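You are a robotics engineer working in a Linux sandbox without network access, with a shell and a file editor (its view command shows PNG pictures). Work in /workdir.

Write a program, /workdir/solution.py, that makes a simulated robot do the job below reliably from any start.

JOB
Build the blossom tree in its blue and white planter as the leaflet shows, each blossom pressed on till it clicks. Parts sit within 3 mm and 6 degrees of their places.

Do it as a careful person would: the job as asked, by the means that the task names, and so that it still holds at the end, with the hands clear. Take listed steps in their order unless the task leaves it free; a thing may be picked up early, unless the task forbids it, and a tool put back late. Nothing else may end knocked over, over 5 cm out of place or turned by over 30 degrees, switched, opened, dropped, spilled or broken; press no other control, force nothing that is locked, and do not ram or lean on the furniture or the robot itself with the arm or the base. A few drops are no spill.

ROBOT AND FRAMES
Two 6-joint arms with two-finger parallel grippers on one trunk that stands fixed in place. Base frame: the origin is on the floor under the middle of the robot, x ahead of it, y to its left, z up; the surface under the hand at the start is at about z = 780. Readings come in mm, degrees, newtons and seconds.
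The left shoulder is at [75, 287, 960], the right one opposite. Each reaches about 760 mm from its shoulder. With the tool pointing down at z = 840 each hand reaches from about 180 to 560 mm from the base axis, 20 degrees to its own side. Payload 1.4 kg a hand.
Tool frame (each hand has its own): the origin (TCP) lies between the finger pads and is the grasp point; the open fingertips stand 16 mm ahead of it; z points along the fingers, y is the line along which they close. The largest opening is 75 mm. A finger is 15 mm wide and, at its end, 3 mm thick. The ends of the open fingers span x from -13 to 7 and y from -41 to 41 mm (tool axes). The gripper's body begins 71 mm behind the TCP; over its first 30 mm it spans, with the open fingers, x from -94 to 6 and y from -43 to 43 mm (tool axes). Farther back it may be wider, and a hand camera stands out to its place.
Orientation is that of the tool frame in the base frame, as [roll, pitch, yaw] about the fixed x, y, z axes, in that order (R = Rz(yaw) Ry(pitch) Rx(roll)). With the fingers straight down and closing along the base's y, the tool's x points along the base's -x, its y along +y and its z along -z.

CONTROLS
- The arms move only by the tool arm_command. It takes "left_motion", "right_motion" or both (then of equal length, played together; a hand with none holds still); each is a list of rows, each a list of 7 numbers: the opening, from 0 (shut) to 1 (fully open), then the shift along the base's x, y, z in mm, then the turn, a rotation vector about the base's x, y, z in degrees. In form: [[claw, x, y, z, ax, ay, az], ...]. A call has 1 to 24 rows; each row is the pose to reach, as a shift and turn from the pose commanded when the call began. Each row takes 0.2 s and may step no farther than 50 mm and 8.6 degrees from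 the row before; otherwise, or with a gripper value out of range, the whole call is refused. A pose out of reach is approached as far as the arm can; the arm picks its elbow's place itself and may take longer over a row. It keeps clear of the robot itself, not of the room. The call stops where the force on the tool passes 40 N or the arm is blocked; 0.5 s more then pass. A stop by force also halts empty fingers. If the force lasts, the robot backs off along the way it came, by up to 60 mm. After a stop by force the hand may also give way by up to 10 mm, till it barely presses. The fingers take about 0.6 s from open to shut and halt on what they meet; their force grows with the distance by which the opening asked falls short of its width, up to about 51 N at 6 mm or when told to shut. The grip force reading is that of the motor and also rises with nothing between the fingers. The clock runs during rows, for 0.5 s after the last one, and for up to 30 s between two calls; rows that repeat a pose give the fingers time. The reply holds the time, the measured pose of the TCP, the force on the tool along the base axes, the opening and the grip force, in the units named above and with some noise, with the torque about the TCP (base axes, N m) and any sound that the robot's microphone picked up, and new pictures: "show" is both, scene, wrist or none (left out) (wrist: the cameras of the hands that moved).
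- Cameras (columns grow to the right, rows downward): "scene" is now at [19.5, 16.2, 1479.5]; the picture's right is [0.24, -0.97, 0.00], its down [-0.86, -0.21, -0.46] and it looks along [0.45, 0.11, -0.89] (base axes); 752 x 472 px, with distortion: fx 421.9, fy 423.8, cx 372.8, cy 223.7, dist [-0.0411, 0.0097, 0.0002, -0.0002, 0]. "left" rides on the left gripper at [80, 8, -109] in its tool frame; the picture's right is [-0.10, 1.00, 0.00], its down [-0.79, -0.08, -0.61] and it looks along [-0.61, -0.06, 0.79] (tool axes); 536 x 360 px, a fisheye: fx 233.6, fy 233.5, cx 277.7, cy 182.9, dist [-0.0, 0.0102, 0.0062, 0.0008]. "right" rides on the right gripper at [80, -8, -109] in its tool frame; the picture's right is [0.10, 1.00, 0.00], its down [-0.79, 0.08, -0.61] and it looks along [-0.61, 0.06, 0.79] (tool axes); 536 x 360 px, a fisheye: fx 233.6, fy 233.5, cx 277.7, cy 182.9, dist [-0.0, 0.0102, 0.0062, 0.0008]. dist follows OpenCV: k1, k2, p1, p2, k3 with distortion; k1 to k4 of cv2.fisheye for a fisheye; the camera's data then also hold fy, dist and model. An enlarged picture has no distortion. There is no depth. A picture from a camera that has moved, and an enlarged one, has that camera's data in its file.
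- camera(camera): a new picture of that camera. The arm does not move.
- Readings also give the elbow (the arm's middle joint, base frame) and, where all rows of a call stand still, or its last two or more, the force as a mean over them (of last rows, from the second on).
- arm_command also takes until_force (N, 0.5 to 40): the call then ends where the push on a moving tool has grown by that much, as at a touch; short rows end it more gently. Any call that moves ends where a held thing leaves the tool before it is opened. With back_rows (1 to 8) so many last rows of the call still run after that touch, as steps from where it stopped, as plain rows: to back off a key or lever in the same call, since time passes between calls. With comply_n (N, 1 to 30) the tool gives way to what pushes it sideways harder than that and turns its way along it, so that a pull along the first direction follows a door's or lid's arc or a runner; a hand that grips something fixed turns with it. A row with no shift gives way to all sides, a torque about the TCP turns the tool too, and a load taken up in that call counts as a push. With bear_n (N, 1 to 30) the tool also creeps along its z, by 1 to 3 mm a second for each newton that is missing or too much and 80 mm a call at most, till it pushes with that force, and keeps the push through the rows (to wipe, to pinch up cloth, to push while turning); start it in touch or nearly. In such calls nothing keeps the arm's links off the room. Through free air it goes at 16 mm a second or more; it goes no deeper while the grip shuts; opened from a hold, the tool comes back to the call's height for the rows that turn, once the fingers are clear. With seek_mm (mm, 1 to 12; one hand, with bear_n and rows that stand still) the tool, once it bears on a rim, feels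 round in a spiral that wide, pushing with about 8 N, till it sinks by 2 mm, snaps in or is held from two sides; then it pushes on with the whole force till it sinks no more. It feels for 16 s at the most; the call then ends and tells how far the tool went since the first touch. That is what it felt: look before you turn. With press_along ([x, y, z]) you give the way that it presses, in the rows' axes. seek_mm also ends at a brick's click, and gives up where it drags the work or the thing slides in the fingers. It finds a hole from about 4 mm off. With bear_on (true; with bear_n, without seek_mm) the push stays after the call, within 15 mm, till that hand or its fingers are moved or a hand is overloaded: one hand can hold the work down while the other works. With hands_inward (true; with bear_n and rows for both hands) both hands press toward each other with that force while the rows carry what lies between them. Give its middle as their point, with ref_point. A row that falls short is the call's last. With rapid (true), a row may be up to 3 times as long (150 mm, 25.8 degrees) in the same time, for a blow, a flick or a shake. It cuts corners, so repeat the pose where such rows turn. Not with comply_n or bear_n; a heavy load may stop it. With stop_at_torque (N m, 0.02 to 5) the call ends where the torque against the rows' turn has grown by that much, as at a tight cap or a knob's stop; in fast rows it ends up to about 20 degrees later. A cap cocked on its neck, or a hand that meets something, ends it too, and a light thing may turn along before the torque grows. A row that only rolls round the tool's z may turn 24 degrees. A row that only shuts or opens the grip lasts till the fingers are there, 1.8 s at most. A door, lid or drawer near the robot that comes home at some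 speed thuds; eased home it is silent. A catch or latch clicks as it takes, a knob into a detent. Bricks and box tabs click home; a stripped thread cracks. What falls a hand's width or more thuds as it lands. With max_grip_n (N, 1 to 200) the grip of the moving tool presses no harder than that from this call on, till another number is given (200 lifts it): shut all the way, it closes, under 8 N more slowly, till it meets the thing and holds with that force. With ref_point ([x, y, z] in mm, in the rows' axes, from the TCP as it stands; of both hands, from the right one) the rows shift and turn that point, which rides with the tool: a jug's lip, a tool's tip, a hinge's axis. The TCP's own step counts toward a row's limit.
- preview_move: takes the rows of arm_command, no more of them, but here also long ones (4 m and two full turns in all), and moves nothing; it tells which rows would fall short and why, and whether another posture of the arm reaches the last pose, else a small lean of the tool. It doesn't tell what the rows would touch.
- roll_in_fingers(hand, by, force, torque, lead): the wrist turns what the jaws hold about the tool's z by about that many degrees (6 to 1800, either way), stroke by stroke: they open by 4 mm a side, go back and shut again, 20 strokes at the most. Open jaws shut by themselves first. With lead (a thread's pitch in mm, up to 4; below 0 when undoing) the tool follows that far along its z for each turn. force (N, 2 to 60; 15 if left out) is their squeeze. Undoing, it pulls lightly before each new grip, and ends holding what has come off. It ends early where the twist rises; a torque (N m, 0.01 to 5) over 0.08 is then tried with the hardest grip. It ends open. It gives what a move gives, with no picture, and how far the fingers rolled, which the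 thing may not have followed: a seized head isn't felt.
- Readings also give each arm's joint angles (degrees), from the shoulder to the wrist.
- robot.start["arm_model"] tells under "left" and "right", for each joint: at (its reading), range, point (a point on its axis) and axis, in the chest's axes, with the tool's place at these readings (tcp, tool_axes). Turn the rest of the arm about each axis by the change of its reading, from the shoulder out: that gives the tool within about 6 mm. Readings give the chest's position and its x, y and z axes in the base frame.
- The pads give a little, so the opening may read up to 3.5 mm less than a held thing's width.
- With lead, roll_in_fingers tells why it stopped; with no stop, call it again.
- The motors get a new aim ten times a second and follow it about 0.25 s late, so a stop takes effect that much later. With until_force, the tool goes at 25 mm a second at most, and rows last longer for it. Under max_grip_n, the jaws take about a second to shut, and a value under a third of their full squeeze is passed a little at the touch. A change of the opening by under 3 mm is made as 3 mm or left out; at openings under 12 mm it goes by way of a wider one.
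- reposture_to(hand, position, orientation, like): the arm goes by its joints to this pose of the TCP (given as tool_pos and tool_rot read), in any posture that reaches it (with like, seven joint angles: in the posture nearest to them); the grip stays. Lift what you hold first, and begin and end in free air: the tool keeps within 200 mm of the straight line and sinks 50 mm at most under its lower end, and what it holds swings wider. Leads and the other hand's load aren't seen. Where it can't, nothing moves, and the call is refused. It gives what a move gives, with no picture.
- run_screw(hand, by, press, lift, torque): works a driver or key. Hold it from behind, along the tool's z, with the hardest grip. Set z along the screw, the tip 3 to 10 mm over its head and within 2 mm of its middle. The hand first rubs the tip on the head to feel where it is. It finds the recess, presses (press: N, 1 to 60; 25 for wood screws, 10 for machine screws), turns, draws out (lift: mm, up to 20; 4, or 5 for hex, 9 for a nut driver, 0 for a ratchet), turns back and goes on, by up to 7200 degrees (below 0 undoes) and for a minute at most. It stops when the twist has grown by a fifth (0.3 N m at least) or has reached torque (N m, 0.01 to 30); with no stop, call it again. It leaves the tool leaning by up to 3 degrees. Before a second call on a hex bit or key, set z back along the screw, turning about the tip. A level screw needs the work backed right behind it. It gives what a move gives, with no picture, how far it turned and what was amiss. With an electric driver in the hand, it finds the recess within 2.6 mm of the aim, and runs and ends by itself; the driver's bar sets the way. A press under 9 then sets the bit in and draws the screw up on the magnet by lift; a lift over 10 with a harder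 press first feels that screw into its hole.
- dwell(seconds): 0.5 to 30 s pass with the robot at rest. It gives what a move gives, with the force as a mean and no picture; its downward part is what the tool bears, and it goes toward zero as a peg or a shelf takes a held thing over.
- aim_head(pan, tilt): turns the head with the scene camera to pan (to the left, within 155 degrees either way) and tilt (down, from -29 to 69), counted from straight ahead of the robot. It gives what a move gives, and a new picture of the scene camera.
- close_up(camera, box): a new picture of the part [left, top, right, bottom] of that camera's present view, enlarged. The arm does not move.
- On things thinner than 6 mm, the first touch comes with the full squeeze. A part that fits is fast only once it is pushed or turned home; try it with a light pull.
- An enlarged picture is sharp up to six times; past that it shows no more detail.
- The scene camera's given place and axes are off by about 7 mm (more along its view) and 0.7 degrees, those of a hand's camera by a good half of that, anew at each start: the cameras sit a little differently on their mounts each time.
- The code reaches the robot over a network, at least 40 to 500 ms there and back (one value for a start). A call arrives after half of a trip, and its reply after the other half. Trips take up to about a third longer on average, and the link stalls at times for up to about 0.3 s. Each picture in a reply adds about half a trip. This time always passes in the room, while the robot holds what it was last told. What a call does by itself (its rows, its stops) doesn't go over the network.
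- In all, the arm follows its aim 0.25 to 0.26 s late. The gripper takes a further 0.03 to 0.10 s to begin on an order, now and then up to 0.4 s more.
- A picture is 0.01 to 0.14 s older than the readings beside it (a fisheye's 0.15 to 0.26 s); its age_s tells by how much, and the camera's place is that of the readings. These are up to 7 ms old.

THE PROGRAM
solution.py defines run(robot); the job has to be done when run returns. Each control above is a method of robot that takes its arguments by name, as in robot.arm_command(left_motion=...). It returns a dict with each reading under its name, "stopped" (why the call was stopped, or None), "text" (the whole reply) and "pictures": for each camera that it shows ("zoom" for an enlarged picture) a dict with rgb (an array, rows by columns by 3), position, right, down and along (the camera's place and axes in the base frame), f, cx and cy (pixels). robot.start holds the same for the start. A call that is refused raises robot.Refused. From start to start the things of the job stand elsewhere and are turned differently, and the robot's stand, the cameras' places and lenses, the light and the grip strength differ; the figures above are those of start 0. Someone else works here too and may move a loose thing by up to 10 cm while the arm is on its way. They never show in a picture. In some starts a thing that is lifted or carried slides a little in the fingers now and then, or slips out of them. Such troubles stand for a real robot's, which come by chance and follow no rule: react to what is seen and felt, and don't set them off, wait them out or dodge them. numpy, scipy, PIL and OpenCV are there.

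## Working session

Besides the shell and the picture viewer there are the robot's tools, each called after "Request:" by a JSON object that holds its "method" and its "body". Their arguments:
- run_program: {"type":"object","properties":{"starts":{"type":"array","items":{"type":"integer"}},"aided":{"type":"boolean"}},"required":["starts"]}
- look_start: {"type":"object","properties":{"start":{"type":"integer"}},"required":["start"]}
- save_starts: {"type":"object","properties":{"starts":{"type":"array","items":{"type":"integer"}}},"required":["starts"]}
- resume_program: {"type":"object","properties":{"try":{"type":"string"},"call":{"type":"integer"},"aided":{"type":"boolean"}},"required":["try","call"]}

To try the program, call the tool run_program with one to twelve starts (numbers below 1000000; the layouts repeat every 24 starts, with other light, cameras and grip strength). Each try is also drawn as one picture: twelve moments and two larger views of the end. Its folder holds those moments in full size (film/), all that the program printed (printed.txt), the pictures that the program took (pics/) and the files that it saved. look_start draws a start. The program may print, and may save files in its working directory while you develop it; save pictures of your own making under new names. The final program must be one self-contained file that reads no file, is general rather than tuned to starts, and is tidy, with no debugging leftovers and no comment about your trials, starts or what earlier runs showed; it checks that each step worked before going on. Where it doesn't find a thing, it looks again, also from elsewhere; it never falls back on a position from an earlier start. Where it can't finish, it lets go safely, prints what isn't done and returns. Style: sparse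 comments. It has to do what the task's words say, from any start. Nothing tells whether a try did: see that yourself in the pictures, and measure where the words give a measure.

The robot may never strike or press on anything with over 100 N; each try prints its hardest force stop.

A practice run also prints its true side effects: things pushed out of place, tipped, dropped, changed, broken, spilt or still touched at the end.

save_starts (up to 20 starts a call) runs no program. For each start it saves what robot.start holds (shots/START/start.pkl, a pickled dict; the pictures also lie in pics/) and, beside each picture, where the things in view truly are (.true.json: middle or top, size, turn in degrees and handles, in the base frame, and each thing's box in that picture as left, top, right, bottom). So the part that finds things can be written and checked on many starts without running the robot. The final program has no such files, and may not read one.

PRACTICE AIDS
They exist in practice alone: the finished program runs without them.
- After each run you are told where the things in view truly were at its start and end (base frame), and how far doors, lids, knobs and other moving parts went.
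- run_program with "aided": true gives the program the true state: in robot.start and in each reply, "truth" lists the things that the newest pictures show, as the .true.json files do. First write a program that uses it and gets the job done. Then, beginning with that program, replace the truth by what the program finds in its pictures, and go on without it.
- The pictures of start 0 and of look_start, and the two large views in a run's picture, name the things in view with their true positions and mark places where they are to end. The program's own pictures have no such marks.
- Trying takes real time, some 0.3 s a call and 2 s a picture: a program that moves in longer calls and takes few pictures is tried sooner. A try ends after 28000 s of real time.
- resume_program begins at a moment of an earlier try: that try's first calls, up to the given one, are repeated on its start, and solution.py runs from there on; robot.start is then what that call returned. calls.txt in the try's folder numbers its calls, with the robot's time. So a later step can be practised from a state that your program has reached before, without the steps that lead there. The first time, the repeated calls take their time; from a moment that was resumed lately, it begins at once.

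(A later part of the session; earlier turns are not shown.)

```bash
cd /workdir/dev; cat src/f_rig.py src/d_arm.py
```

```text
# ---------------------------------------------------------------- hands, cameras and plain moves

OPEN = 75.0
POOR = 0.4
LEADS = np.array([[-0.5, 0.26, -0.43, -0.72, -0.74, -0.67], [0.5, 0.23, 0.75, 0.57, 0.74, 0.62]])
LEADS_BY_LEVER = np.array([[0, -4.4, -2.5, -4.2, 0, 0], [0, 2.2, 0, 4.7, 0, 0]])
RUN_UP = vec(0.7, 1.4, 1.5, 1.8, 1.8, 1.5)
STIFFNESS = vec(80, 80, 80, 10, 10, 10)
SHOULDER, PITCH = np.eye(6)[[1, 3]]
PARK = vec(-20, -20, 100, 50, 90, 0)


class Trouble(Exception):
    """A step did not work."""


def paced(start, end, rows):
    """Evenly eased steps from start (left out) to end."""
    part = (1 - np.cos(np.pi * np.arange(1, rows + 1) / rows)) / 2
    return start + part[:, None] * (end - start)


class Camera(Body):
    """A camera on its mount; lens is its whole picture, for aiming enlargements."""

    def __init__(self, name, picture, parent, mount_as_read):
        super().__init__(inv(mount_as_read) @ camera_pose(picture), parent, name=name)
        self.nominal, self.mount_as_read = self.local, mount_as_read
        self.lens = self.view(picture)

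    def view(self, picture):
        return View(picture, self, self.mount_as_read @ self.nominal)


class Hand:
    def __init__(self, start, side, belief):
        self.side, self.belief, self.arm = side, belief, Arm(start, side)
        self.tool = belief.add(Tool(self.arm), [1.5] * 6 + [Tool.SLACK] * 6)
        self.fingers = [Body(parent=self.tool, shape=shape, name='finger') for shape in FINGERS]
        self.palm = Body(parent=self.tool, shape=PALM)
        self.limbs = [Body(shape=Shape(30.0, plain=limb((*a, 48), (*b, 48))))
                      for a, b in zip(self.arm.points[1:4], self.arm.points[2:5])]
        self.held = self.camera = None
        self.read(start)
        self.camera = Camera(side, start['pictures'][side], self.tool, self.arm.tool(self.q))
        belief.add(self.camera, [3, 3, 5, 0.3, 0.3, 0.3])
        self.aim, self.opening, self.gape = self.q, min(self.width, OPEN), 0.0
        self.sense, self.learnt, self.trust = np.zeros(6), np.zeros((2, 6)), np.zeros((2, 6))

    def read(self, reply):
        """Takes in the readings; the finer tool position sharpens the rounded joint angles."""
        q = np.array(reply[self.side + '_joint angles'])[JOINTS]
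        place = self.arm.tool(q)[:3, 3]
        rows = self.arm.twists(q, place)[:3]
        self.q = q + rows.T @ np.linalg.solve(rows @ rows.T + 1.5 * np.eye(3), reply[self.side + '_tool_pos'] - place)
        self.width = reply[self.side + '_gripper_width']
        self.force = np.array(reply[self.side + '_wrist_force'])
        self.belief.drive(self.tool, self.q)
        for finger, sign in zip(self.fingers, (1, -1)):
            finger.local = shift(0, sign * self.width / 2, 0)
        for body, link in zip(self.limbs, self.arm.links(self.q)[1:]):
            body.local = link
        if self.camera:
            self.camera.mount_as_read = self.arm.tool(self.q)

    @property
    def pose(self):
        return self.tool.pose

    @property
    def bodies(self):
        return self.fingers + [self.palm] + self.limbs

    def exact_posture(self, pose):
        """The readings at which the tool truly has this pose."""
        return self.arm.solve(pose) - self.tool.offset

    def overbent(self, q):
        return np.nan_to_num(q[..., 3] - np.clip(q[..., 3], self.arm.low[3] + 3, self.arm.high[3] - 3))

    def posture(self, pose):
        """The exact posture or, where the wrist cannot bend so far, one that leans about the same point."""
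        q = self.exact_posture(pose)
        for _ in range(4 * self.overbent(q).any()):
            axis = self.arm.links(np.nan_to_num(q))[..., 0, :3, :3] @ self.arm.axes[3]
            pose = frame(about(axis, -0.6 * self.overbent(q)) @ pose[..., :3, :3], pose[..., :3, 3])
            q = self.exact_posture(pose)
        return q

    def reached(self, q):
        return self.arm.tool(q + self.tool.offset)

    def levers(self, q, point):
        """Torque (N m) on each joint for a newton along each base axis at the point."""
        return np.degrees(self.arm.twists(q, point)[:3].T) / 1000

    def lead(self, q, sense):
        """How far the aim must lie ahead of each joint, for friction and weight, as it runs in the sense or rests."""
        lever = np.abs(self.levers(q, apply(self.arm.tool(q), (-30, 0, -100)))[:, 2])
        back, forth = LEADS + LEADS_BY_LEVER * lever + self.learnt
        return (back + forth) / 2 + sense * (forth - back) / 2

    def learn(self, goal):
        """Corrects the leads by how far the joints ended from the goal of a steady run."""
        used = (self.sense > 0).astype(int), np.arange(6)
        self.learnt[used] -= 0.45 * np.clip(self.q - goal, -1.2, 1.2) / (1 + self.trust[used])
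        self.trust[used] = np.minimum(self.trust[used] + 0.5, 1)

    def burden(self, goal, point):
        """The weight at the point that would keep the joints as far from the goal as they are."""
        give = np.degrees(self.levers(self.q, point)[:, 2] / STIFFNESS)
        return (goal - self.q) @ give / (give @ give)


class Rig:
    """The robot, the belief and the known things around."""

    def __init__(self, robot):
        self.robot, self.belief, self.things = robot, Belief(), []
        self.snapped, self.gaze = False, None
        start = robot.start
        self.hands = [Hand(start, side, self.belief) for side in ('left', 'right')]
        neck = camera_pose(start['pictures']['scene'])
        self.head = Camera('scene', start['pictures']['scene'], Body(neck), neck)
        self.belief.add(self.head, [6, 6, 8, 0.6, 0.6, 0.6])

    @property
    def scene(self):
        return self.things + [body for hand in self.hands for body in hand.bodies]

    def other(self, hand):
        return self.hands[hand is self.hands[0]]

    def call(self, name, **arguments):
        try:
            reply = getattr(self.robot, name)(**arguments)
        except self.robot.Refused as refusal:
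            raise Trouble(f'{name} was refused: {refusal}') from None
        self.snapped |= 'snap' in str(reply.get('heard'))
        if 'left_tool_pos' in reply:
            for hand in self.hands:
                hand.read(reply)
        return reply

    def aim_head(self, pan, tilt):
        picture = self.call('aim_head', pan=pan, tilt=tilt)['pictures']['scene']
        self.head.parent.local = self.head.mount_as_read = camera_pose(picture)
        self.belief.loosen(self.head, [0.5, 0.5, 0.5, 0.1, 0.1, 0.1])
        self.head.lens, self.gaze = self.head.view(picture), (pan, tilt)
        return self.head.lens

    def glance(self, camera):
        return camera.view(self.call('camera', camera=camera.name)['pictures'][camera.name])

    def zoom(self, camera, point, radius):
        """An enlarged picture of a ball around the point, or None where that is out of view."""
        lens = camera.lens
        uv = lens.project(point)
        if not lens.inside(uv, 5):
            return None
        half = np.clip(lens.f[1] * np.arctan(radius / norm(point - lens.pose[:3, 3])), lens.size[1] / 12, 165)
        half = half * (np.ones(2) if lens.fisheye else lens.size / lens.size[1])
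        uv = np.clip(uv, half, lens.size - half)
        reply = self.call('close_up', camera=camera.name, box=np.r_[uv - half, uv + half].round(1).tolist())
        return camera.view(reply['pictures']['zoom'])

    def look(self, cameras, point, radius, things):
        views = [view for view in (self.zoom(camera, point, radius) for camera in cameras) if view]
        return self.belief.fit(views, things, self.scene)

    def calibrate(self, hand):
        """Finds where the hand's camera sits on its mount, from how it sees the fingers."""
        view, saved, trials = self.zoom(hand.camera, hand.pose[:3, 3], 65), self.belief.save(), []
        for offset in itertools.product((-2, 2), (-3, 3), (-7, 0, 7)):
            hand.camera.local = hand.camera.nominal @ shift(*offset)
            support = self.belief.refine([(view, finger) for finger in hand.fingers], self.scene)
            trials.append((sum(support.values()), self.belief.save()))
            self.belief.restore(saved)
        support, state = max(trials, key=lambda trial: trial[0])
        self.belief.restore(state if support > 2.5 * POOR else saved)
        say('CAMERA', round(support, 2), (inv(hand.camera.nominal) @ hand.camera.local)[:3, 3])

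    def play(self, hand, aims, **options):
        """Sends the arm's aim through these postures, in steps that a row allows."""
        path = [hand.aim]
        for aim in np.clip(aims, hand.arm.low + 0.5, hand.arm.high - 0.5):
            probes = hand.arm.tool(np.linspace(path[-1], aim, 9))
            steps = 8 * gap(probes[1:], probes[:-1])
            count = int(max(norm(steps[:, :3]).max() / 44, norm(steps[:, 3:]).max() / 7.5)) + 1
            path.extend(np.linspace(path[-1], aim, count + 1)[1:])
        for first in range(1, len(path), 24):
            part = np.array(path[first:first + 24])
            rows = np.c_[np.full(len(part), hand.opening / OPEN), gap(hand.arm.tool(part), hand.arm.tool(hand.aim))]
            reply = self.call('arm_command', **{hand.side + '_motion': rows.round(4).tolist()}, **options)
            hand.aim = part[-1]
            if reply['stopped'] or 'out of reach' in reply['text']:
                hand.aim, hand.sense = hand.q, np.zeros(6)
                raise Trouble(f'the {hand.side} arm stopped: {reply["stopped"] or "out of reach"}')

    def anchor(self, hand):
        """Sets the arm's aim anew, in free air; an arm that has turned over is parked."""
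        q = hand.q if np.abs(hand.arm.solve(hand.arm.tool(hand.q)) - hand.q).max() < 5 else PARK
        pose = hand.arm.tool(q)
        self.call('reposture_to', hand=hand.side, position=pose[:3, 3].tolist(), like=np.insert(q, 2, 0).tolist(),
                  orientation=Rotation.from_matrix(pose[:3, :3]).as_euler('xyz', degrees=True).tolist())
        hand.aim, hand.sense = hand.arm.solve(pose), np.zeros(6)

    def follow(self, hand, path):
        """Moves through postures, each joint's aim leading it."""
        if not np.isfinite(path).all():
            raise Trouble(f'the {hand.side} arm cannot reach that far')
        kept = np.exp(-np.abs(path[-1] - hand.q).max() / 15)
        hand.learnt, hand.trust = hand.learnt * (0.25 + 0.75 * kept), hand.trust * kept
        senses, moving = [], np.abs(path - hand.q).max(0) > 0.05
        for step in np.diff(np.vstack([hand.q, path]), axis=0):
            hand.sense = np.where(np.abs(step) > 0.01, np.sign(step), hand.sense)
            senses.append(hand.sense * moving)
        aims = path + hand.lead(path[-1], np.array(senses))
        self.play(hand, [*aims, aims[-1], aims[-1], path[-1] + hand.lead(path[-1], 0)])

    def swing(self, hand, *postures, pace=35):
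        """Moves by the joints through the postures, at about pace mm a row."""
        path = [hand.q]
        for q in postures:
            step = gap(hand.arm.tool(q), hand.arm.tool(path[-1]))
            length = max(norm(step[:3]), 6 * norm(step[3:]), 5 * np.abs(q - path[-1]).max())
            path.extend(paced(path[-1], q, int(1.3 * length / pace) + 3))
        self.follow(hand, np.array(path[1:]))

    def slide(self, hand, pose, pace=12):
        """Moves the tool along a straight line."""
        start, step = hand.pose, gap(pose, hand.pose)
        steps = paced(0, step, int(1.3 * max(norm(step[:3]), 6 * norm(step[3:])) / pace) + 3)
        self.follow(hand, hand.posture(frame(turn(steps[:, 3:]) @ start[:3, :3], start[:3, 3] + steps[:, :3])))

    def approach(self, hand, pose, point, away):
        """Comes to the pose from about the point's shift away, so that every joint ends a steady run, as it can be repeated."""
        goal = hand.posture(pose)
        if not np.isfinite(goal).all():
            raise Trouble(f'the {hand.side} arm cannot reach that far')
        runs = np.stack(np.meshgrid(*[[-1.7, -1, 1, 1.7]] * 6), -1).reshape(-1, 6) * RUN_UP
        shifts = runs @ hand.arm.twists(goal, point)[:3].T
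        along = shifts @ unit(away)
        cost = 3 * norm(shifts - along[:, None] * unit(away)) + np.abs(along - norm(away)) + norm(runs)
        run = runs[np.argmin(cost + 30 * (runs[:, 1] > 0) + 30 * (hand.arm.room(goal + runs) < 1.5) + 2 * (runs * hand.sense > 0).sum(1))]
        back = paced(hand.q, goal + run, int(np.abs((goal + run - hand.q) / RUN_UP).max() / 1.5) + 3)
        self.follow(hand, np.vstack([back, back[-1:], np.linspace(goal + run, goal, 8)[1:]]))
        hand.learn(goal)

    def push(self, hand, point, force):
        """Pushes with the force at the point, from where the arm stands."""
        strained = np.degrees(hand.levers(hand.q, point) @ force / STIFFNESS)
        hand.sense, share = np.sign(strained), vec(0.4, 0.7, 1, 1, 1)[:, None]
        self.play(hand, hand.q + share * strained + hand.lead(hand.q, 0.7 * share * np.clip(strained, -1, 1)))

    def relax(self, hand):
        self.play(hand, [hand.q + hand.lead(hand.q, 0)] * 2)

    def jaws(self, hand, opening, **options):
        hand.opening = float(np.clip(opening, 0, OPEN))
        self.play(hand, [hand.aim] * 3, **options)


# ---------------------------------------------------------------- arm geometry

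JOINTS = [0, 1, 3, 4, 5, 6]


class Arm:
    """Kinematics of one arm. Postures and poses may come in stacks."""

    def __init__(self, start, side):
        model = start['arm_model'][side]
        chest = frame(np.array(start['chest axes'], float).T, start['chest position'])
        self.at = np.array(model['at'])[JOINTS]
        self.low, self.high = np.array(model['range'])[JOINTS].T
        self.points = apply(chest, np.array(model['point'])[JOINTS])
        self.axes = unit(np.array(model['axis'])[JOINTS] @ chest[:3, :3].T)
        self.home = frame(turn(turn_of(chest[:3, :3] @ np.array(model['tool_axes']).T)), apply(chest, model['tcp']))

    def links(self, q):
        """How each link has moved from the model's posture."""
        R = about(self.axes, q - self.at)
        T = frame(R, self.points - rotate(R, self.points))
        for i in range(1, 6):
            T[..., i, :, :] = T[..., i - 1, :, :] @ T[..., i, :, :]
        return T

    def tool(self, q):
        return self.links(q)[..., 5, :, :] @ self.home

    def pivots(self, q):
        T = self.links(q)
        return rotate(T[..., :3, :3], self.points) + T[..., :3, 3]

    def twists(self, q, point):
        """Shift of the point (mm) and turn (radians) for a degree of each joint."""
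        axes = np.radians(rotate(self.links(q)[:, :3, :3], self.axes))
        return np.vstack([np.cross(axes, point - self.pivots(q)).T, axes.T])

    def outreach(self, q):
        """The wrist's distance from the first axis; near it the arm may turn over."""
        return norm((self.pivots(q)[..., 4, :] - self.points[0])[..., :2])

    def solve(self, pose):
        """The elbow-up posture for a tool pose; nan where it is too far."""
        p, a = self.points, self.axes
        side = a[1]
        wrist = p[5] + a[5] * dot(p[4] - p[5], a[5])
        motion = pose @ inv(self.home)
        target = rotate(motion[..., :3, :3], wrist) + motion[..., :3, 3] - p[0]
        swing = angle_about(a[0], wrist - p[0], target)
        back = about(a[0], -swing)
        R = back @ motion[..., :3, :3]
        pointing = R @ a[5]
        lean = np.degrees(np.arcsin(np.clip(pointing @ side, -1, 1)) - np.arcsin(a[5] @ side))
        lean = lean * np.sign(np.cross(a[4], a[5]) @ side)
        pitch = angle_about(side, about(a[4], lean) @ a[5], pointing)
        roll = angle_about(a[5], side, about(a[4], -lean) @ about(side, -pitch) @ R @ side)
        reach = rotate(back, target) + p[0] - about(side, pitch) @ (wrist - p[3]) - p[1]
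        upper, fore = p[2] - p[1], p[3] - p[2]
        cosine = (norm(reach) ** 2 - upper @ upper - fore @ fore) / (2 * norm(upper) * norm(fore))
        elbow = np.degrees(np.arccos(np.clip(cosine, -1, 1))) - angle_about(side, upper, fore)
        shoulder = angle_about(side, upper + about(side, elbow) @ fore, reach)
        q = wrap(self.at + np.stack([swing, shoulder, elbow, pitch - shoulder - elbow, lean, roll], -1))
        return np.where(np.abs(cosine)[..., None] < 1, q, np.nan)

    def room(self, q):
        """Degrees left to the nearest joint limit; the elbow counts as at its limit when nearly straight."""
        low = np.maximum(self.low, [-180, -180, 16, -180, 15, -180])
        high = np.minimum(self.high, [180, 180, 180, 180, 165, 180])
        return np.nan_to_num(np.minimum(q - low, high - q), nan=-99).min(-1)
```

```bash
cd /workdir/dev; cat src/h_find.py src/e_belief.py
```

```text
# ---------------------------------------------------------------- finding things

GOOD = 0.62
LOOKOUTS = [(10, 60), (40, 57), (-25, 57), (5, 69)]
ON_RACK = {TRUNK: (-20, 55), ENVELOPE: (100, 55), LONG: (-30, -45), SHORT: (35, -45)}
BLOB_AREA = {PLANTER: (1200, 14000), PLATE: (1500, 16000), TRUNK: (500, 7000), ENVELOPE: (200, 2200),
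             LONG: (150, 2200), SHORT: (150, 2000), BLOSSOM: (90, 3000)}


def bottom(shape, pose):
    return apply(pose, shape.points)[:, 2].min()


@functools.cache
def ways_to_lie(shape):
    """Poses in which the part rests on a level at z = 0, other than upright; the firmest come first."""
    if shape is PLANTER:
        return []
    if shape is BLOSSOM:
        turns = [about(Y, -55), about(Y, 180)]
    else:
        volumes = [ConvexHull(piece).volume for piece in np.split(shape.points, shape.first[1:-1])]
        points = shape.points - np.average(shape.centres, 0, volumes)
        down = np.unique(ConvexHull(points).equations[:, :3].round(4), axis=0)
        height = (points @ down.T).max(0)
        firm = np.array([(points @ unit(ring(d, 0.3, d)).T).max(0).min() for d in down]) - height
        lowest = height <= np.where(down @ down.T > 0.95, height, np.inf).min(1)
        down = [down[i] for i in np.argsort(-firm) if lowest[i] and firm[i] > 0.25 and down[i, 2] > -0.9]
        turns = [about(unit(np.cross(d, -UP)), np.degrees(np.arccos(-d[2]))) for d in down[:4]]
    return [frame(R, -bottom(shape, frame(R)) * UP) for R in turns]


def cocked(local):
    """Poses of a blossom that has tipped on the end of its pin."""
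    return [frame(about(axis, 22) @ local[:3, :3], local[:3, 3] + 3 * UP) for axis in ring(0, 1, sides=6)]


def cover(view, bodies):
    mask = np.zeros(view.rgb.shape[:2], np.uint8)
    for body in bodies:
        local = apply(inv(view.pose) @ body.pose, body.shape.points)
        for piece in np.split(local, body.shape.first[1:-1]):
            if piece[:, 2].min() > 15:
                cv2.fillConvexPoly(mask, cv2.convexHull(view.pixels(piece).round().astype(np.int32)), 1)
    return cv2.dilate(mask, np.ones((5, 5), np.uint8)) > 0


def best_fit(view, thing, pose, scene, reach, maps):
    """Slides the thing on its level, up to reach mm from the pose, to where it suits the picture best."""
    trial = Body(pose, shape=thing.shape)
    middle = trial.middle
    miss, score = find_shift(view, [trial], scene, reach * view.scale(middle), maps)
    return score, moved(pose, view.on_level(view.project(middle) + miss, middle[2]) - middle)


class Finder:
    def __init__(self, rig):
        self.rig, self.belief = rig, rig.belief

    def spots(self, view, thing):
        """Rays' points on the work area with the thing's colour that no known thing explains."""
        shape, rig = thing.shape, self.rig
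        colour = shape.colours[0]
        known = [t for t in rig.scene if not t.rides_on(thing) and (t.shape.colours[0] in (colour, 'white', 'black') or not t.name)]
        mask = ((likeness(view.rgb, colour) > 0.4) & ~cover(view, known)).astype(np.uint8)
        count, labels = cv2.connectedComponents(cv2.dilate(mask, np.ones((3, 3), np.uint8)))
        found = []
        for label in range(1, count):
            uv = np.argwhere((labels == label) & (mask > 0))[:, ::-1]
            point = view.on_level(uv.mean(0), TABLE + (70 if shape is TRUNK else 20))
            area, (least, most) = len(uv) / view.scale(point) ** 2, BLOB_AREA[shape]
            if least < area < most and 130 < point[0] < 720 and abs(point[1]) < 620:
                found.append(point)
        return found

    def guesses(self, view, thing, point, rests, step):
        """Scores and poses of the thing near the point, the best few for each way to rest, best first."""
        shape, maps, found = thing.shape, {}, []
        scene = [body for hand in self.rig.hands for body in hand.bodies]
        for rest in rests:
            fits = []
            for yaw in np.arange(0, 72 if shape is BLOSSOM and abs(rest[2, 2]) > 0.9 else 360, step):
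                pose = spin(yaw) @ rest
                middle = apply(pose, shape.middle)
                pose = moved(pose, view.on_level(view.project(point), middle[2]) - middle)
                fits.append(best_fit(view, thing, pose, scene, 12 + 0.4 * shape.radius, maps))
            found += sorted(fits, key=lambda item: -item[0])[:3]
        return sorted(found, key=lambda item: -item[0])

    def settle(self, thing, pose):
        """Puts the thing into the belief afresh, resting at about this pose."""
        upright = tilt_of(pose) < 1
        height = 0.3 if upright and thing.shape in (PLANTER, PLATE, RACK) else 4
        lean = 0.3 if upright and thing.shape in (PLANTER, PLATE, RACK, BLOSSOM) else 2 if upright else 10
        thing.parent, thing.local = None, pose
        self.belief.add(thing, [12, 12, height, lean, lean, 8])

    def identify(self, view, thing, point, rests):
        """Fits the thing to the picture near the point, in a pose that neither floats nor sinks."""
        saved, trials = self.belief.save(), []
        guesses = self.guesses(view, thing, point, rests, 12)
        for score, pose in guesses:
            if score > max(0.2, (0.8 if trials else 0.5) * guesses[0][0]) and len(trials) < 4:
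                self.settle(thing, pose)
                support = self.belief.fit([view], [thing], self.rig.scene).get(thing, 0)
                if support >= GOOD and abs(bottom(thing.shape, thing.pose) - bottom(thing.shape, pose)) < 10:
                    trials.append((support + find_shift(view, [thing], self.rig.scene, 1)[1], self.belief.save()))
                self.belief.restore(saved)
        if trials:
            self.belief.restore(max(trials, key=lambda trial: trial[0])[1])
        return bool(trials)

    def turn_planter(self, view, planter):
        """The rim looks the same both ways round; the dark hole tells which end is which."""
        marks = HOLE + SOIL * UP + box((-3, -3, 0), (3, 3, 0))
        light = [view.sample(view.project(apply(planter.pose @ spin(a), marks))[None]).mean() for a in (0, 180)]
        if light[1] < light[0]:
            self.settle(planter, planter.pose @ spin(180))
            self.belief.fit([view], [planter], self.rig.scene)
        return min(light) < 0.9 * max(light)

    def level_under(self, view, point, thing):
        """The height of the planter or rack where the ray through the point meets one, else that of the table."""
        eye, level = view.pose[:3, 3], TABLE
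        for other in self.rig.things:
            if other.shape in (PLANTER, PLATE, RACK) and not other.rides_on(thing):
                back = inv(other.pose)
                t = other.shape.hits(apply(back, eye), unit(point - eye)[None] @ back[:3, :3].T).min()
                level = max(level, eye[2] + t * unit(point - eye)[2])
        return level

    def locate(self, thing, camera, whole):
        """Looks for a thing in a camera's whole picture, enlarging each likely spot."""
        rig, shape, spots = self.rig, thing.shape, []
        if shape is STAND:
            return self.locate_stand(thing, whole)
        if thing.slot is None:
            self.belief.add(thing, [1] * 6)
        for point in self.spots(whole, thing):
            rests = [shift(0, 0, TABLE + RACK_TOP)] if shape in ON_RACK else []
            for level in {TABLE, self.level_under(whole, point, thing)} if thing in rig.things else [TABLE]:
                lying = [moved(rest, (level + 2) * UP) for rest in ways_to_lie(shape) if shape is not PLATE or thing in rig.things]
                rests += lying + [shift(0, 0, level + BOARD_TOP / 2 * (shape is BLOSSOM))] * (shape not in ON_RACK)
            score = self.guesses(whole, thing, point, rests, 24)[0][0]
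            spots.append((score - (thing in rig.things) * norm(point - thing.middle) / 1500, point, rests))
        for _, point, rests in sorted(spots, key=lambda spot: -spot[0])[:4]:
            view = rig.zoom(camera, point, 1.2 * shape.radius + 25)
            if view and self.identify(view, thing, point, rests) and (shape is not PLANTER or self.turn_planter(view, thing)):
                if thing not in rig.things:
                    rig.things.append(thing)
                return True
        return False

    def track(self, root, camera):
        """Follows the planter or the rack, with all that is on it, to where it was moved. Gives each part's support."""
        rig, start, maps, found = self.rig, root.local, {}, []
        group = [thing for thing in rig.things if thing.rides_on(root) and thing.shape is not RACK]
        view = group and rig.zoom(camera, root.middle, root.shape.radius + 110)
        if not view:
            return {}
        for yaw in range(-30, 31, 6):
            root.local = start @ spin(yaw)
            middle = np.mean([thing.middle for thing in group], 0)
            miss, score = find_shift(view, group, rig.scene, 125 * view.scale(middle), maps)
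            found.append((score, moved(root.local, view.on_level(view.project(middle) + miss, middle[2]) - middle)))
        root.local = start
        saved = self.belief.save()
        self.settle(root, max(found, key=lambda item: item[0])[1])
        support = rig.look([camera], np.mean([thing.middle for thing in group], 0), root.shape.radius + 30, group)
        best = max(support.values(), default=0)
        if best < GOOD:
            self.belief.restore(saved)
            return dict.fromkeys(group, 0)
        return support | {root: best}

    def recognise(self, thing, seats, camera):
        """Looks whether the thing sits in one of the seats."""
        rig, saved, trials = self.rig, self.belief.save(), []
        for place in {tuple(seat.pose[:3, 3].round()) for seat in seats}:
            view = rig.zoom(camera, vec(*place) + thing.shape.middle * UP, thing.shape.radius + 40)
            for seat in [seat for seat in seats if view and norm(seat.pose[:3, 3] - place) < 1]:
                self.seat(thing, seat)
                support = self.belief.fit([view], [t for t in rig.things if t.rides_on(thing.root)], rig.scene)
                trials.append((support.get(thing, 0), self.belief.save()))
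                self.belief.restore(saved)
        support, state = max(trials, key=lambda trial: trial[0], default=(0, saved))
        self.belief.restore(state if support >= GOOD else saved)
        return support >= GOOD

    def seat(self, thing, seat):
        thing.parent, thing.local = seat.parent, seat.local
        self.belief.add(thing, [1, 1, 2, 3, 3, 3])

    def locate_stand(self, stand, view):
        """The leaflet's stand, from the outline of its sheet."""
        maps = {}

        def best_of(poses, reach):
            return max((best_fit(view, stand, pose, self.rig.scene, reach, maps) for pose in poses), key=lambda f: f[0])

        _, pose = best_of([frame(about(UP, yaw), (x, y, TABLE)) for yaw in (-96, -90, -84)
                           for x in range(280, 581, 60) for y in range(-660, -399, 65)], 50)
        score, stand.local = best_of(pose @ spin(np.arange(-6, 7, 2)), 35)
        if score > 0.22:
            self.rig.things.append(stand)
        return score > 0.22


# ---------------------------------------------------------------- the belief

class Tool(Body):
    """A hand's true tool frame: the read posture plus each joint's fixed offset and its changing slack."""

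    SLACK = 0.35

    def __init__(self, arm):
        super().__init__()
        self.arm, self.read, self.errors = arm, arm.at, np.zeros(12)

    @property
    def offset(self):
        return self.errors[:6] + self.errors[6:]

    def twists(self, point):
        return np.tile(self.arm.twists(self.read + self.offset, point), 2)

    def correct(self, error):
        self.errors = self.errors + error
        self.local = self.arm.tool(self.read + self.offset)


class Belief:
    """A Kalman filter over the poses of bodies. Spreads are in mm and degrees."""

    def __init__(self):
        self.bodies, self.cov = [], np.zeros((0, 0))

    def add(self, body, spread):
        """Takes the body in, or forgets what was known of it."""
        if body.slot is None:
            body.slot = slice(len(self.cov), len(self.cov) + len(spread))
            self.cov = np.pad(self.cov, (0, len(spread)))
            self.bodies.append(body)
        self.cov[body.slot], self.cov[:, body.slot], body.rest = 0, 0, None
        self.loosen(body, spread)
        return body

    def loosen(self, body, spread):
        """Allows for a chance move of the body; one that rests in a seat stays within the seat's play."""
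        noise = np.diag(np.asarray(spread, float))
        if body.rest is not None:
            play = np.repeat(PLAY[body.shape], (2, 1, 2, 1))
            noise = np.diag(np.minimum(spread, play))
            keep = np.sqrt(1 - np.square(noise.diagonal() / play))
            self.fade(body, keep)
            body.correct((1 - keep) * gap(inv(body.local) @ body.rest, np.eye(4)))
        elif not isinstance(body, Tool):
            noise = np.kron(np.eye(2), body.pose[:3, :3].T) @ noise
        self.cov[body.slot, body.slot] += noise @ noise.T

    def fade(self, body, keep):
        self.cov[body.slot] *= keep[:, None]
        self.cov[:, body.slot] *= keep

    def drive(self, tool, posture):
        """Moves a tool to a new reading; a joint's slack is forgotten as that joint travels."""
        travel = np.abs(posture - tool.read)
        keep = np.r_[np.ones(6), np.exp(-travel / 25 - 0.12 * ramp(travel, 0.05, 1.0))]
        self.fade(tool, keep)
        self.loosen(tool, tool.SLACK * np.sqrt(1 - keep ** 2))
        tool.read = posture
        tool.correct(tool.errors * (keep - 1))

    def sensitivity(self, body, point):
        out = np.zeros((6, len(self.cov)))
        while body is not None:
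            if body.slot is not None:
                out[:, body.slot] = body.twists(point)
            body = body.parent
        return out

    def between(self, body, other, point):
        return self.sensitivity(body, point) - self.sensitivity(other, point)

    def doubt(self, body, other, point):
        """Covariance of the point on the body as seen from the other body."""
        rows = self.between(body, other, point)[:3]
        return rows @ self.cov @ rows.T

    def attach(self, body, parent):
        """Lets the body ride on another parent from now on."""
        pose, change = body.pose, np.eye(len(self.cov))
        change[body.slot] = np.linalg.solve(body.twists(pose[:3, 3]), self.between(body, parent, pose[:3, 3]))
        self.cov = change @ self.cov @ change.T
        body.parent, body.local, body.rest = parent, pose if parent is None else inv(parent.pose) @ pose, None

    def correct(self, error):
        for body in self.bodies:
            body.correct(error[body.slot])

    def observe(self, rows, miss, spread):
        gain = self.cov @ rows.T @ np.linalg.inv(rows @ self.cov @ rows.T + np.diag(np.square(spread)))
        self.cov = self.cov - gain @ rows @ self.cov
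        self.correct(gain @ miss)

    def assume(self, body, other, pose, spread):
        """Takes as known that the body has about this pose in the other's frame, within spreads along its axes."""
        base = np.eye(4) if other is None else other.pose
        local = np.kron(np.diag([1, np.degrees(1)]), base[:3, :3].T)
        rows = local @ self.between(body, other, body.pose[:3, 3])
        self.observe(rows, gap(pose, inv(base) @ body.pose), spread)

    def save(self):
        return self.cov.copy(), [dict(vars(body)) for body in self.bodies]

    def restore(self, saved):
        self.cov = saved[0].copy()
        for body, state in zip(self.bodies, saved[1]):
            vars(body).update(state)

    def align(self, view, group, scene):
        """Brings a doubtful group of things near its place in the picture."""
        point = np.mean([thing.middle for thing in group], 0)
        rows = view.slopes(point).T @ self.between(group[0], view, point)[:3]
        doubt, scale = np.sqrt(np.linalg.eigvalsh(rows @ self.cov @ rows.T)[-1]), view.scale(point)
        if doubt > 1.2 * scale:
            miss, score = find_shift(view, group, scene, min(3.5 * doubt, 45 * scale))
            if score > 0.2:
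                self.observe(rows, miss, [max(1.5 * scale, 1.5)] * 2)

    def refine(self, pairs, scene):
        total, cov = np.zeros(len(self.cov)), self.cov
        for reach, width in ((6, 3), (3.5, 1.5), (2, 0.7), (1.5, 0.4)):
            edges = [e for e in (Edges(view, thing, scene, reach) for view, thing in pairs) if e.count >= 8]
            for _ in range(3):
                matrix, vector = np.zeros_like(cov), np.zeros_like(total)
                for e in edges:
                    rows = self.between(e.thing, e.view, e.thing.middle)
                    a, b = e.evidence(width)
                    matrix += rows.T @ a @ rows
                    vector += rows.T @ b
                cov = np.linalg.solve(np.eye(len(cov)) + self.cov @ matrix, self.cov)
                step = cov @ (vector + matrix @ total) - total
                self.correct(step)
                total += step
        self.cov = (cov + cov.T) / 2
        return {(e.view, e.thing): e.support() for e in edges}

    def fit(self, views, things, scene):
        """Fits the belief to the pictures. Gives each visible thing's best support; poor fits change nothing."""
        pairs = [(view, thing) for view in views for thing in things if len(outline(view, thing, scene)[0]) >= 6]
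        saved, result = self.save(), {thing: 0.0 for _, thing in pairs}
        while pairs:
            for view, root in dict.fromkeys((view, thing.root) for view, thing in pairs):
                self.align(view, [t for v, t in pairs if v is view and t.root is root], scene)
            support = self.refine(pairs, scene)
            pairs = [pair for pair in support if support[pair] >= POOR]
            if len(pairs) == len(support):
                for view, thing in pairs:
                    result[thing] = max(result[thing], support[view, thing])
                break
            self.restore(saved)
        return result
```

```bash
cd /workdir/dev; cp -r src old/src_ctx11; cat src/c_vision.py | sed -n 1,244p
```

```text
# ---------------------------------------------------------------- pictures

class Body:
    """Something posed relative to a parent. With a slot in the belief, that pose is uncertain."""

    def __init__(self, local=np.eye(4), parent=None, shape=None, name=''):
        self.local, self.parent, self.shape, self.name = local, parent, shape, name
        self.slot = self.rest = None

    @property
    def pose(self):
        return self.local if self.parent is None else self.parent.pose @ self.local

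    @property
    def middle(self):
        return apply(self.pose, self.shape.middle)

    @property
    def root(self):
        """The lowest part of the stack that this one is built on."""
        return self if self.parent is None or self.parent.shape is None else self.parent.root

    def rides_on(self, other):
        return self is other or (self.parent is not None and self.parent.rides_on(other))

    def twists(self, point):
        """Shift of the point (mm) and turn (radians), in base axes, for each error term."""
        pose = self.pose
        axes = np.radians(pose[:3, :3].T)
        return np.block([[pose[:3, :3], np.cross(axes, point - pose[:3, 3]).T], [np.zeros((3, 3)), axes.T]])

    def correct(self, error):
        self.local = self.local @ frame(turn(error[3:]), error[:3])


def camera_pose(picture):
    axes = np.array([picture['right'], picture['down'], picture['along']], float).T
    return frame(turn(turn_of(axes)), picture['position'])


class View(Body):
    """A picture that rides on a camera; its axes are right, down and along."""

    def __init__(self, picture, camera, camera_as_read):
        super().__init__(inv(camera_as_read) @ camera_pose(picture), camera)
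        self.rgb = np.asarray(picture['rgb'], np.float32)
        self.f = vec(picture['f'], picture.get('fy', picture['f']))
        self.centre = vec(picture['cx'], picture['cy'])
        self.fisheye = picture.get('model') == 'fisheye'
        self.dist = picture.get('dist')
        self.size = vec(self.rgb.shape[1], self.rgb.shape[0])

    def stretch(self, xy):
        k, r2 = self.dist, np.minimum(dot(xy, xy), 3)[..., None]
        if self.fisheye:
            return 1 + r2 * (k[0] + r2 * (k[1] + r2 * (k[2] + r2 * k[3])))
        return 1 if k is None else 1 + r2 * (k[0] + r2 * (k[1] + r2 * k[4]))

    def pixels(self, local):
        if self.fisheye:
            xy = unit(local[..., :2]) * np.arctan2(norm(local[..., :2]), local[..., 2])[..., None]
        else:
            xy = local[..., :2] / np.maximum(local[..., 2:], 1.0)
        return xy * self.stretch(xy) * self.f + self.centre

    def project(self, points):
        return self.pixels(apply(inv(self.pose), points))

    def slopes(self, points):
        """Change of each point's pixel for a mm along each base axis."""
        points = np.asarray(points)[..., None, :]
        return (self.project(points + 0.1 * np.eye(3)) - self.project(points)) * 10

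    def scale(self, point):
        """Pixels per mm at the point."""
        return self.f[0] / norm(point - self.pose[:3, 3])

    def rays(self, uv):
        seen = xy = (np.asarray(uv, float) - self.centre) / self.f
        for _ in range(0 if self.dist is None else 6):
            xy = seen / self.stretch(xy)
        r = norm(xy)[..., None]
        local = np.concatenate([unit(xy) * np.sin(r), np.cos(r)] if self.fisheye else [xy, np.ones_like(r)], -1)
        return unit(local) @ self.pose[:3, :3].T

    def on_level(self, uv, z):
        rays, eye = self.rays(uv), self.pose[:3, 3]
        return eye + rays * (z - eye[2]) / np.minimum(rays[..., 2:], -1e-3)

    def inside(self, uv, margin=0):
        return ((uv >= margin) & (uv <= self.size - 1 - margin)).all(-1)

    def sample(self, uv):
        uv = uv.astype(np.float32)
        return cv2.remap(self.rgb, uv[..., 0], uv[..., 1], cv2.INTER_LINEAR, borderMode=cv2.BORDER_REPLICATE)


def unhidden(eye, points, scene):
    """Which of the points nothing of the scene hides from the eye."""
    free = np.ones(len(points), bool)
    for other in scene:
        back = inv(other.pose)
        t = other.shape.hits(apply(back, eye), unit(points - eye) @ back[:3, :3].T)
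        free &= t.min(1) > norm(points - eye) - 1.5
    return free


def share_seen(eye, points, scene):
    return unhidden(eye, points, scene).sum() / max(len(points), 1)


def likeness(rgb, colour):
    """How much each pixel looks like the colour, from 0 to 1."""
    r, g, b = (rgb[..., i] + 3 for i in range(3))
    rg, gb = (r - g) / (r + g), (g - b) / (g + b)
    if colour == 'blue':
        return ramp((b - r) / (b + r), 0.08, 0.22) * ramp(-gb, 0.03, 0.10)
    if colour == 'green':
        return ramp(-rg, 0.04, 0.13) * ramp(gb, 0.10, 0.22)
    if colour == 'red':
        return ramp(rg, 0.28, 0.42)
    if colour == 'yellow':
        return ramp(gb, 0.42, 0.58) * ramp(rg, -0.03, 0.02) * ramp(rg, 0.34, 0.26)
    if colour == 'orange':
        return ramp(rg, 0.22, 0.32) * ramp(gb, 0.2, 0.35)
    if colour == 'gold':
        return ramp(gb, 0.30, 0.48) * ramp(rg, -0.03, 0.03)
    if colour == 'brown':
        return ramp(rg - gb, -0.09, -0.02) * ramp(rg, 0.04, 0.09) * ramp(rg, 0.36, 0.28) * ramp(g, 125, 90)
    if colour == 'black':
        return ramp(g, 125, 85) * ramp(np.abs(rg), 0.17, 0.11) * ramp(np.abs(gb), 0.24, 0.16)
    if colour == 'white':
        return ramp(b, 50, 150) * ramp(np.abs(rg), 0.13, 0.08) * ramp(np.abs(gb), 0.18, 0.11)
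    return ramp(np.abs(rg), 0.11, 0.06) * ramp(np.abs(gb), 0.19, 0.12)


def outline(view, thing, scene, spacing=6):
    """The thing's visible colour borders: points in its frame, pixels, outward normals and colours."""
    shape = thing.shape
    local = apply(inv(view.pose) @ thing.pose, shape.points)
    flat = view.pixels(local)
    found = [np.zeros((0, 4))]
    for i, colour in enumerate(shape.colours):
        span = slice(shape.first[i], shape.first[i + 1])
        if colour == 'plain' or local[span, 2].min() < 15:
            continue
        a = cv2.convexHull((local[span, :2] / local[span, 2:]).astype(np.float32), returnPoints=False)[:, 0] + span.start
        b = np.roll(a, -1)
        ends = np.r_[0, np.cumsum(norm(flat[b] - flat[a]))]
        at = np.arange(spacing / 2, ends[-1], max(spacing, ends[-1] / 150))
        side = np.searchsorted(ends, at) - 1
        found.append(np.c_[a[side], b[side], (at - ends[side]) / np.diff(ends)[side], np.full(len(at), i)])
    found = np.vstack(found)
    a, b, piece = found[:, [0, 1, 3]].T.astype(int)
    part = found[:, 2:3]
    point = local[a] * (1 - part) + local[b] * part
    uv = view.pixels(point)
    normal = unit(view.pixels(point + 0.1 * unit(local[b] - local[a])) - uv) @ np.array([[0, -1], [1, 0]])
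    colours = shape.colours[piece]
    keep = np.nonzero(view.inside(uv, 4))[0]
    rays, eye = view.rays(uv + 1.5 * normal), view.pose[:3, 3]
    for other in [thing] + [o for o in scene if o is not thing]:
        back = inv(other.pose)
        t = other.shape.hits(apply(back, eye), rays[keep] @ back[:3, :3].T)
        alike = (colours[keep][:, None] == other.shape.colours) | (other is thing and 'black' in colours)
        keep = keep[~((t < norm(point[keep])[:, None] - 1.5) | (alike & np.isfinite(t))).any(1)]
    own = shape.points[a] * (1 - part) + shape.points[b] * part
    return own[keep], uv[keep], normal[keep], colours[keep]


class Edges:
    """Candidate picture edges across the outline of one thing in one view, within reach (mm) of it."""

    def __init__(self, view, thing, scene, reach):
        self.view, self.thing = view, thing
        self.scale = view.scale(thing.middle)
        self.points, self.uv, self.normal, colours = outline(view, thing, scene, np.clip(2 * self.scale, 3, 6))
        self.count = len(self.uv)
        if not self.count:
            return
        reach = int(np.clip(reach * self.scale, 3, 30))
        t = np.arange(-reach - 4, reach + 5)
        line = self.uv[:, None] + t[:, None] * self.normal[:, None]
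        side = self.normal[:, None, ::-1] * [1.5, -1.5]
        rgb = (view.sample(line - side) + view.sample(line) + view.sample(line + side)) / 3
        like = np.zeros(rgb.shape[:2], np.float32)
        for colour in set(colours):
            like[colours == colour] = likeness(rgb[colours == colour], colour)
        step = norm(rgb[:, 2:] - rgb[:, :-2])
        before, here, after = step[:, 2:-4], step[:, 3:-3], step[:, 4:-2]
        inner = (like[:, :-8] + like[:, 1:-7] + like[:, 2:-6]) / 3
        outer = (like[:, 6:-2] + like[:, 7:-1] + like[:, 8:]) / 3
        peak = (here >= before) & (here > after)
        self.score = peak * ramp(here, 4, 30) ** 0.5 * np.clip(inner - outer + 0.25 * inner * ramp(here, 25, 70), 0, 1)
        self.offset = t[4:-4] + np.clip((after - before) / np.maximum(2 * (2 * here - before - after), 1e-6), -0.5, 0.5)

    def match(self, width):
        """Pixels from each outline point to its best edge within about width (mm), and that edge's weight."""
        now = dot(self.view.project(apply(self.thing.pose, self.points)) - self.uv, self.normal)
        miss = self.offset - now[:, None]
        weight = self.score / (1 + (miss / max(1.0, width * self.scale)) ** 2) ** 2
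        best = weight.argmax(1)[:, None]
        return np.take_along_axis(miss, best, 1)[:, 0], np.take_along_axis(weight, best, 1)[:, 0]

    def support(self):
        """The share of the outline that the picture bears out."""
        return float(np.mean(self.match(0.7)[1] > 0.15))

    def evidence(self, width):
        """Information matrix and vector for the thing's twist about its middle, capped by the model's accuracy."""
        miss, weight = self.match(width)
        points = apply(self.thing.pose, self.points)
        slope = rotate(self.view.slopes(points), self.normal)
        rows = np.c_[slope, np.cross(points - self.thing.middle, slope)]
        weighted = rows.T * weight / max(0.6, width * self.scale / 2) ** 2
        floor = np.diag(np.repeat([1, 1 / self.thing.shape.radius], 3) * self.thing.shape.accuracy) ** 2
        cap = np.linalg.inv(np.eye(6) + weighted @ rows @ floor)
        return cap @ weighted @ rows, cap @ weighted @ miss


def find_shift(view, things, scene, reach, maps=None):
    """The picture shift, up to reach pixels, that best lays the things' outlines on their colours, and its score."""
    step = max(1, int(round(min(reach / 24, 1.2 * view.scale(things[0].middle)))))
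    n = int(reach / step) + 1
    maps = {} if maps is None else maps
    total, count = np.zeros((2 * n + 1, 2 * n + 1), np.float32), 0
    for thing in things:
        _, uv, normal, colours = outline(view, thing, scene, max(3, 3 * step))
        for colour in set(colours):
            if (colour, step, n) not in maps:
                small = cv2.resize(view.rgb, None, fx=1 / step, fy=1 / step, interpolation=cv2.INTER_AREA)
                like = cv2.GaussianBlur(likeness(small, colour), (0, 0), 1.0)
                maps[colour, step, n] = cv2.copyMakeBorder(like, *[n + 4] * 4, cv2.BORDER_REPLICATE)
            for sign in (1, -1):
                at = (uv[colours == colour] + 0.5) / step - 0.5 - sign * 1.5 * normal[colours == colour]
                for u, v in np.round(at).astype(int) + 4:
                    total += sign * maps[colour, step, n][v:v + 2 * n + 1, u:u + 2 * n + 1]
        count += len(uv)
    v, u = np.mgrid[-n:n + 1, -n:n + 1]
    total = total / max(count, 10) * (1 - 0.15 * (u ** 2 + v ** 2) / n ** 2)
    best = np.unravel_index(total.argmax(), total.shape)
    return vec(u[best], v[best]) * step, float(total[best])
```

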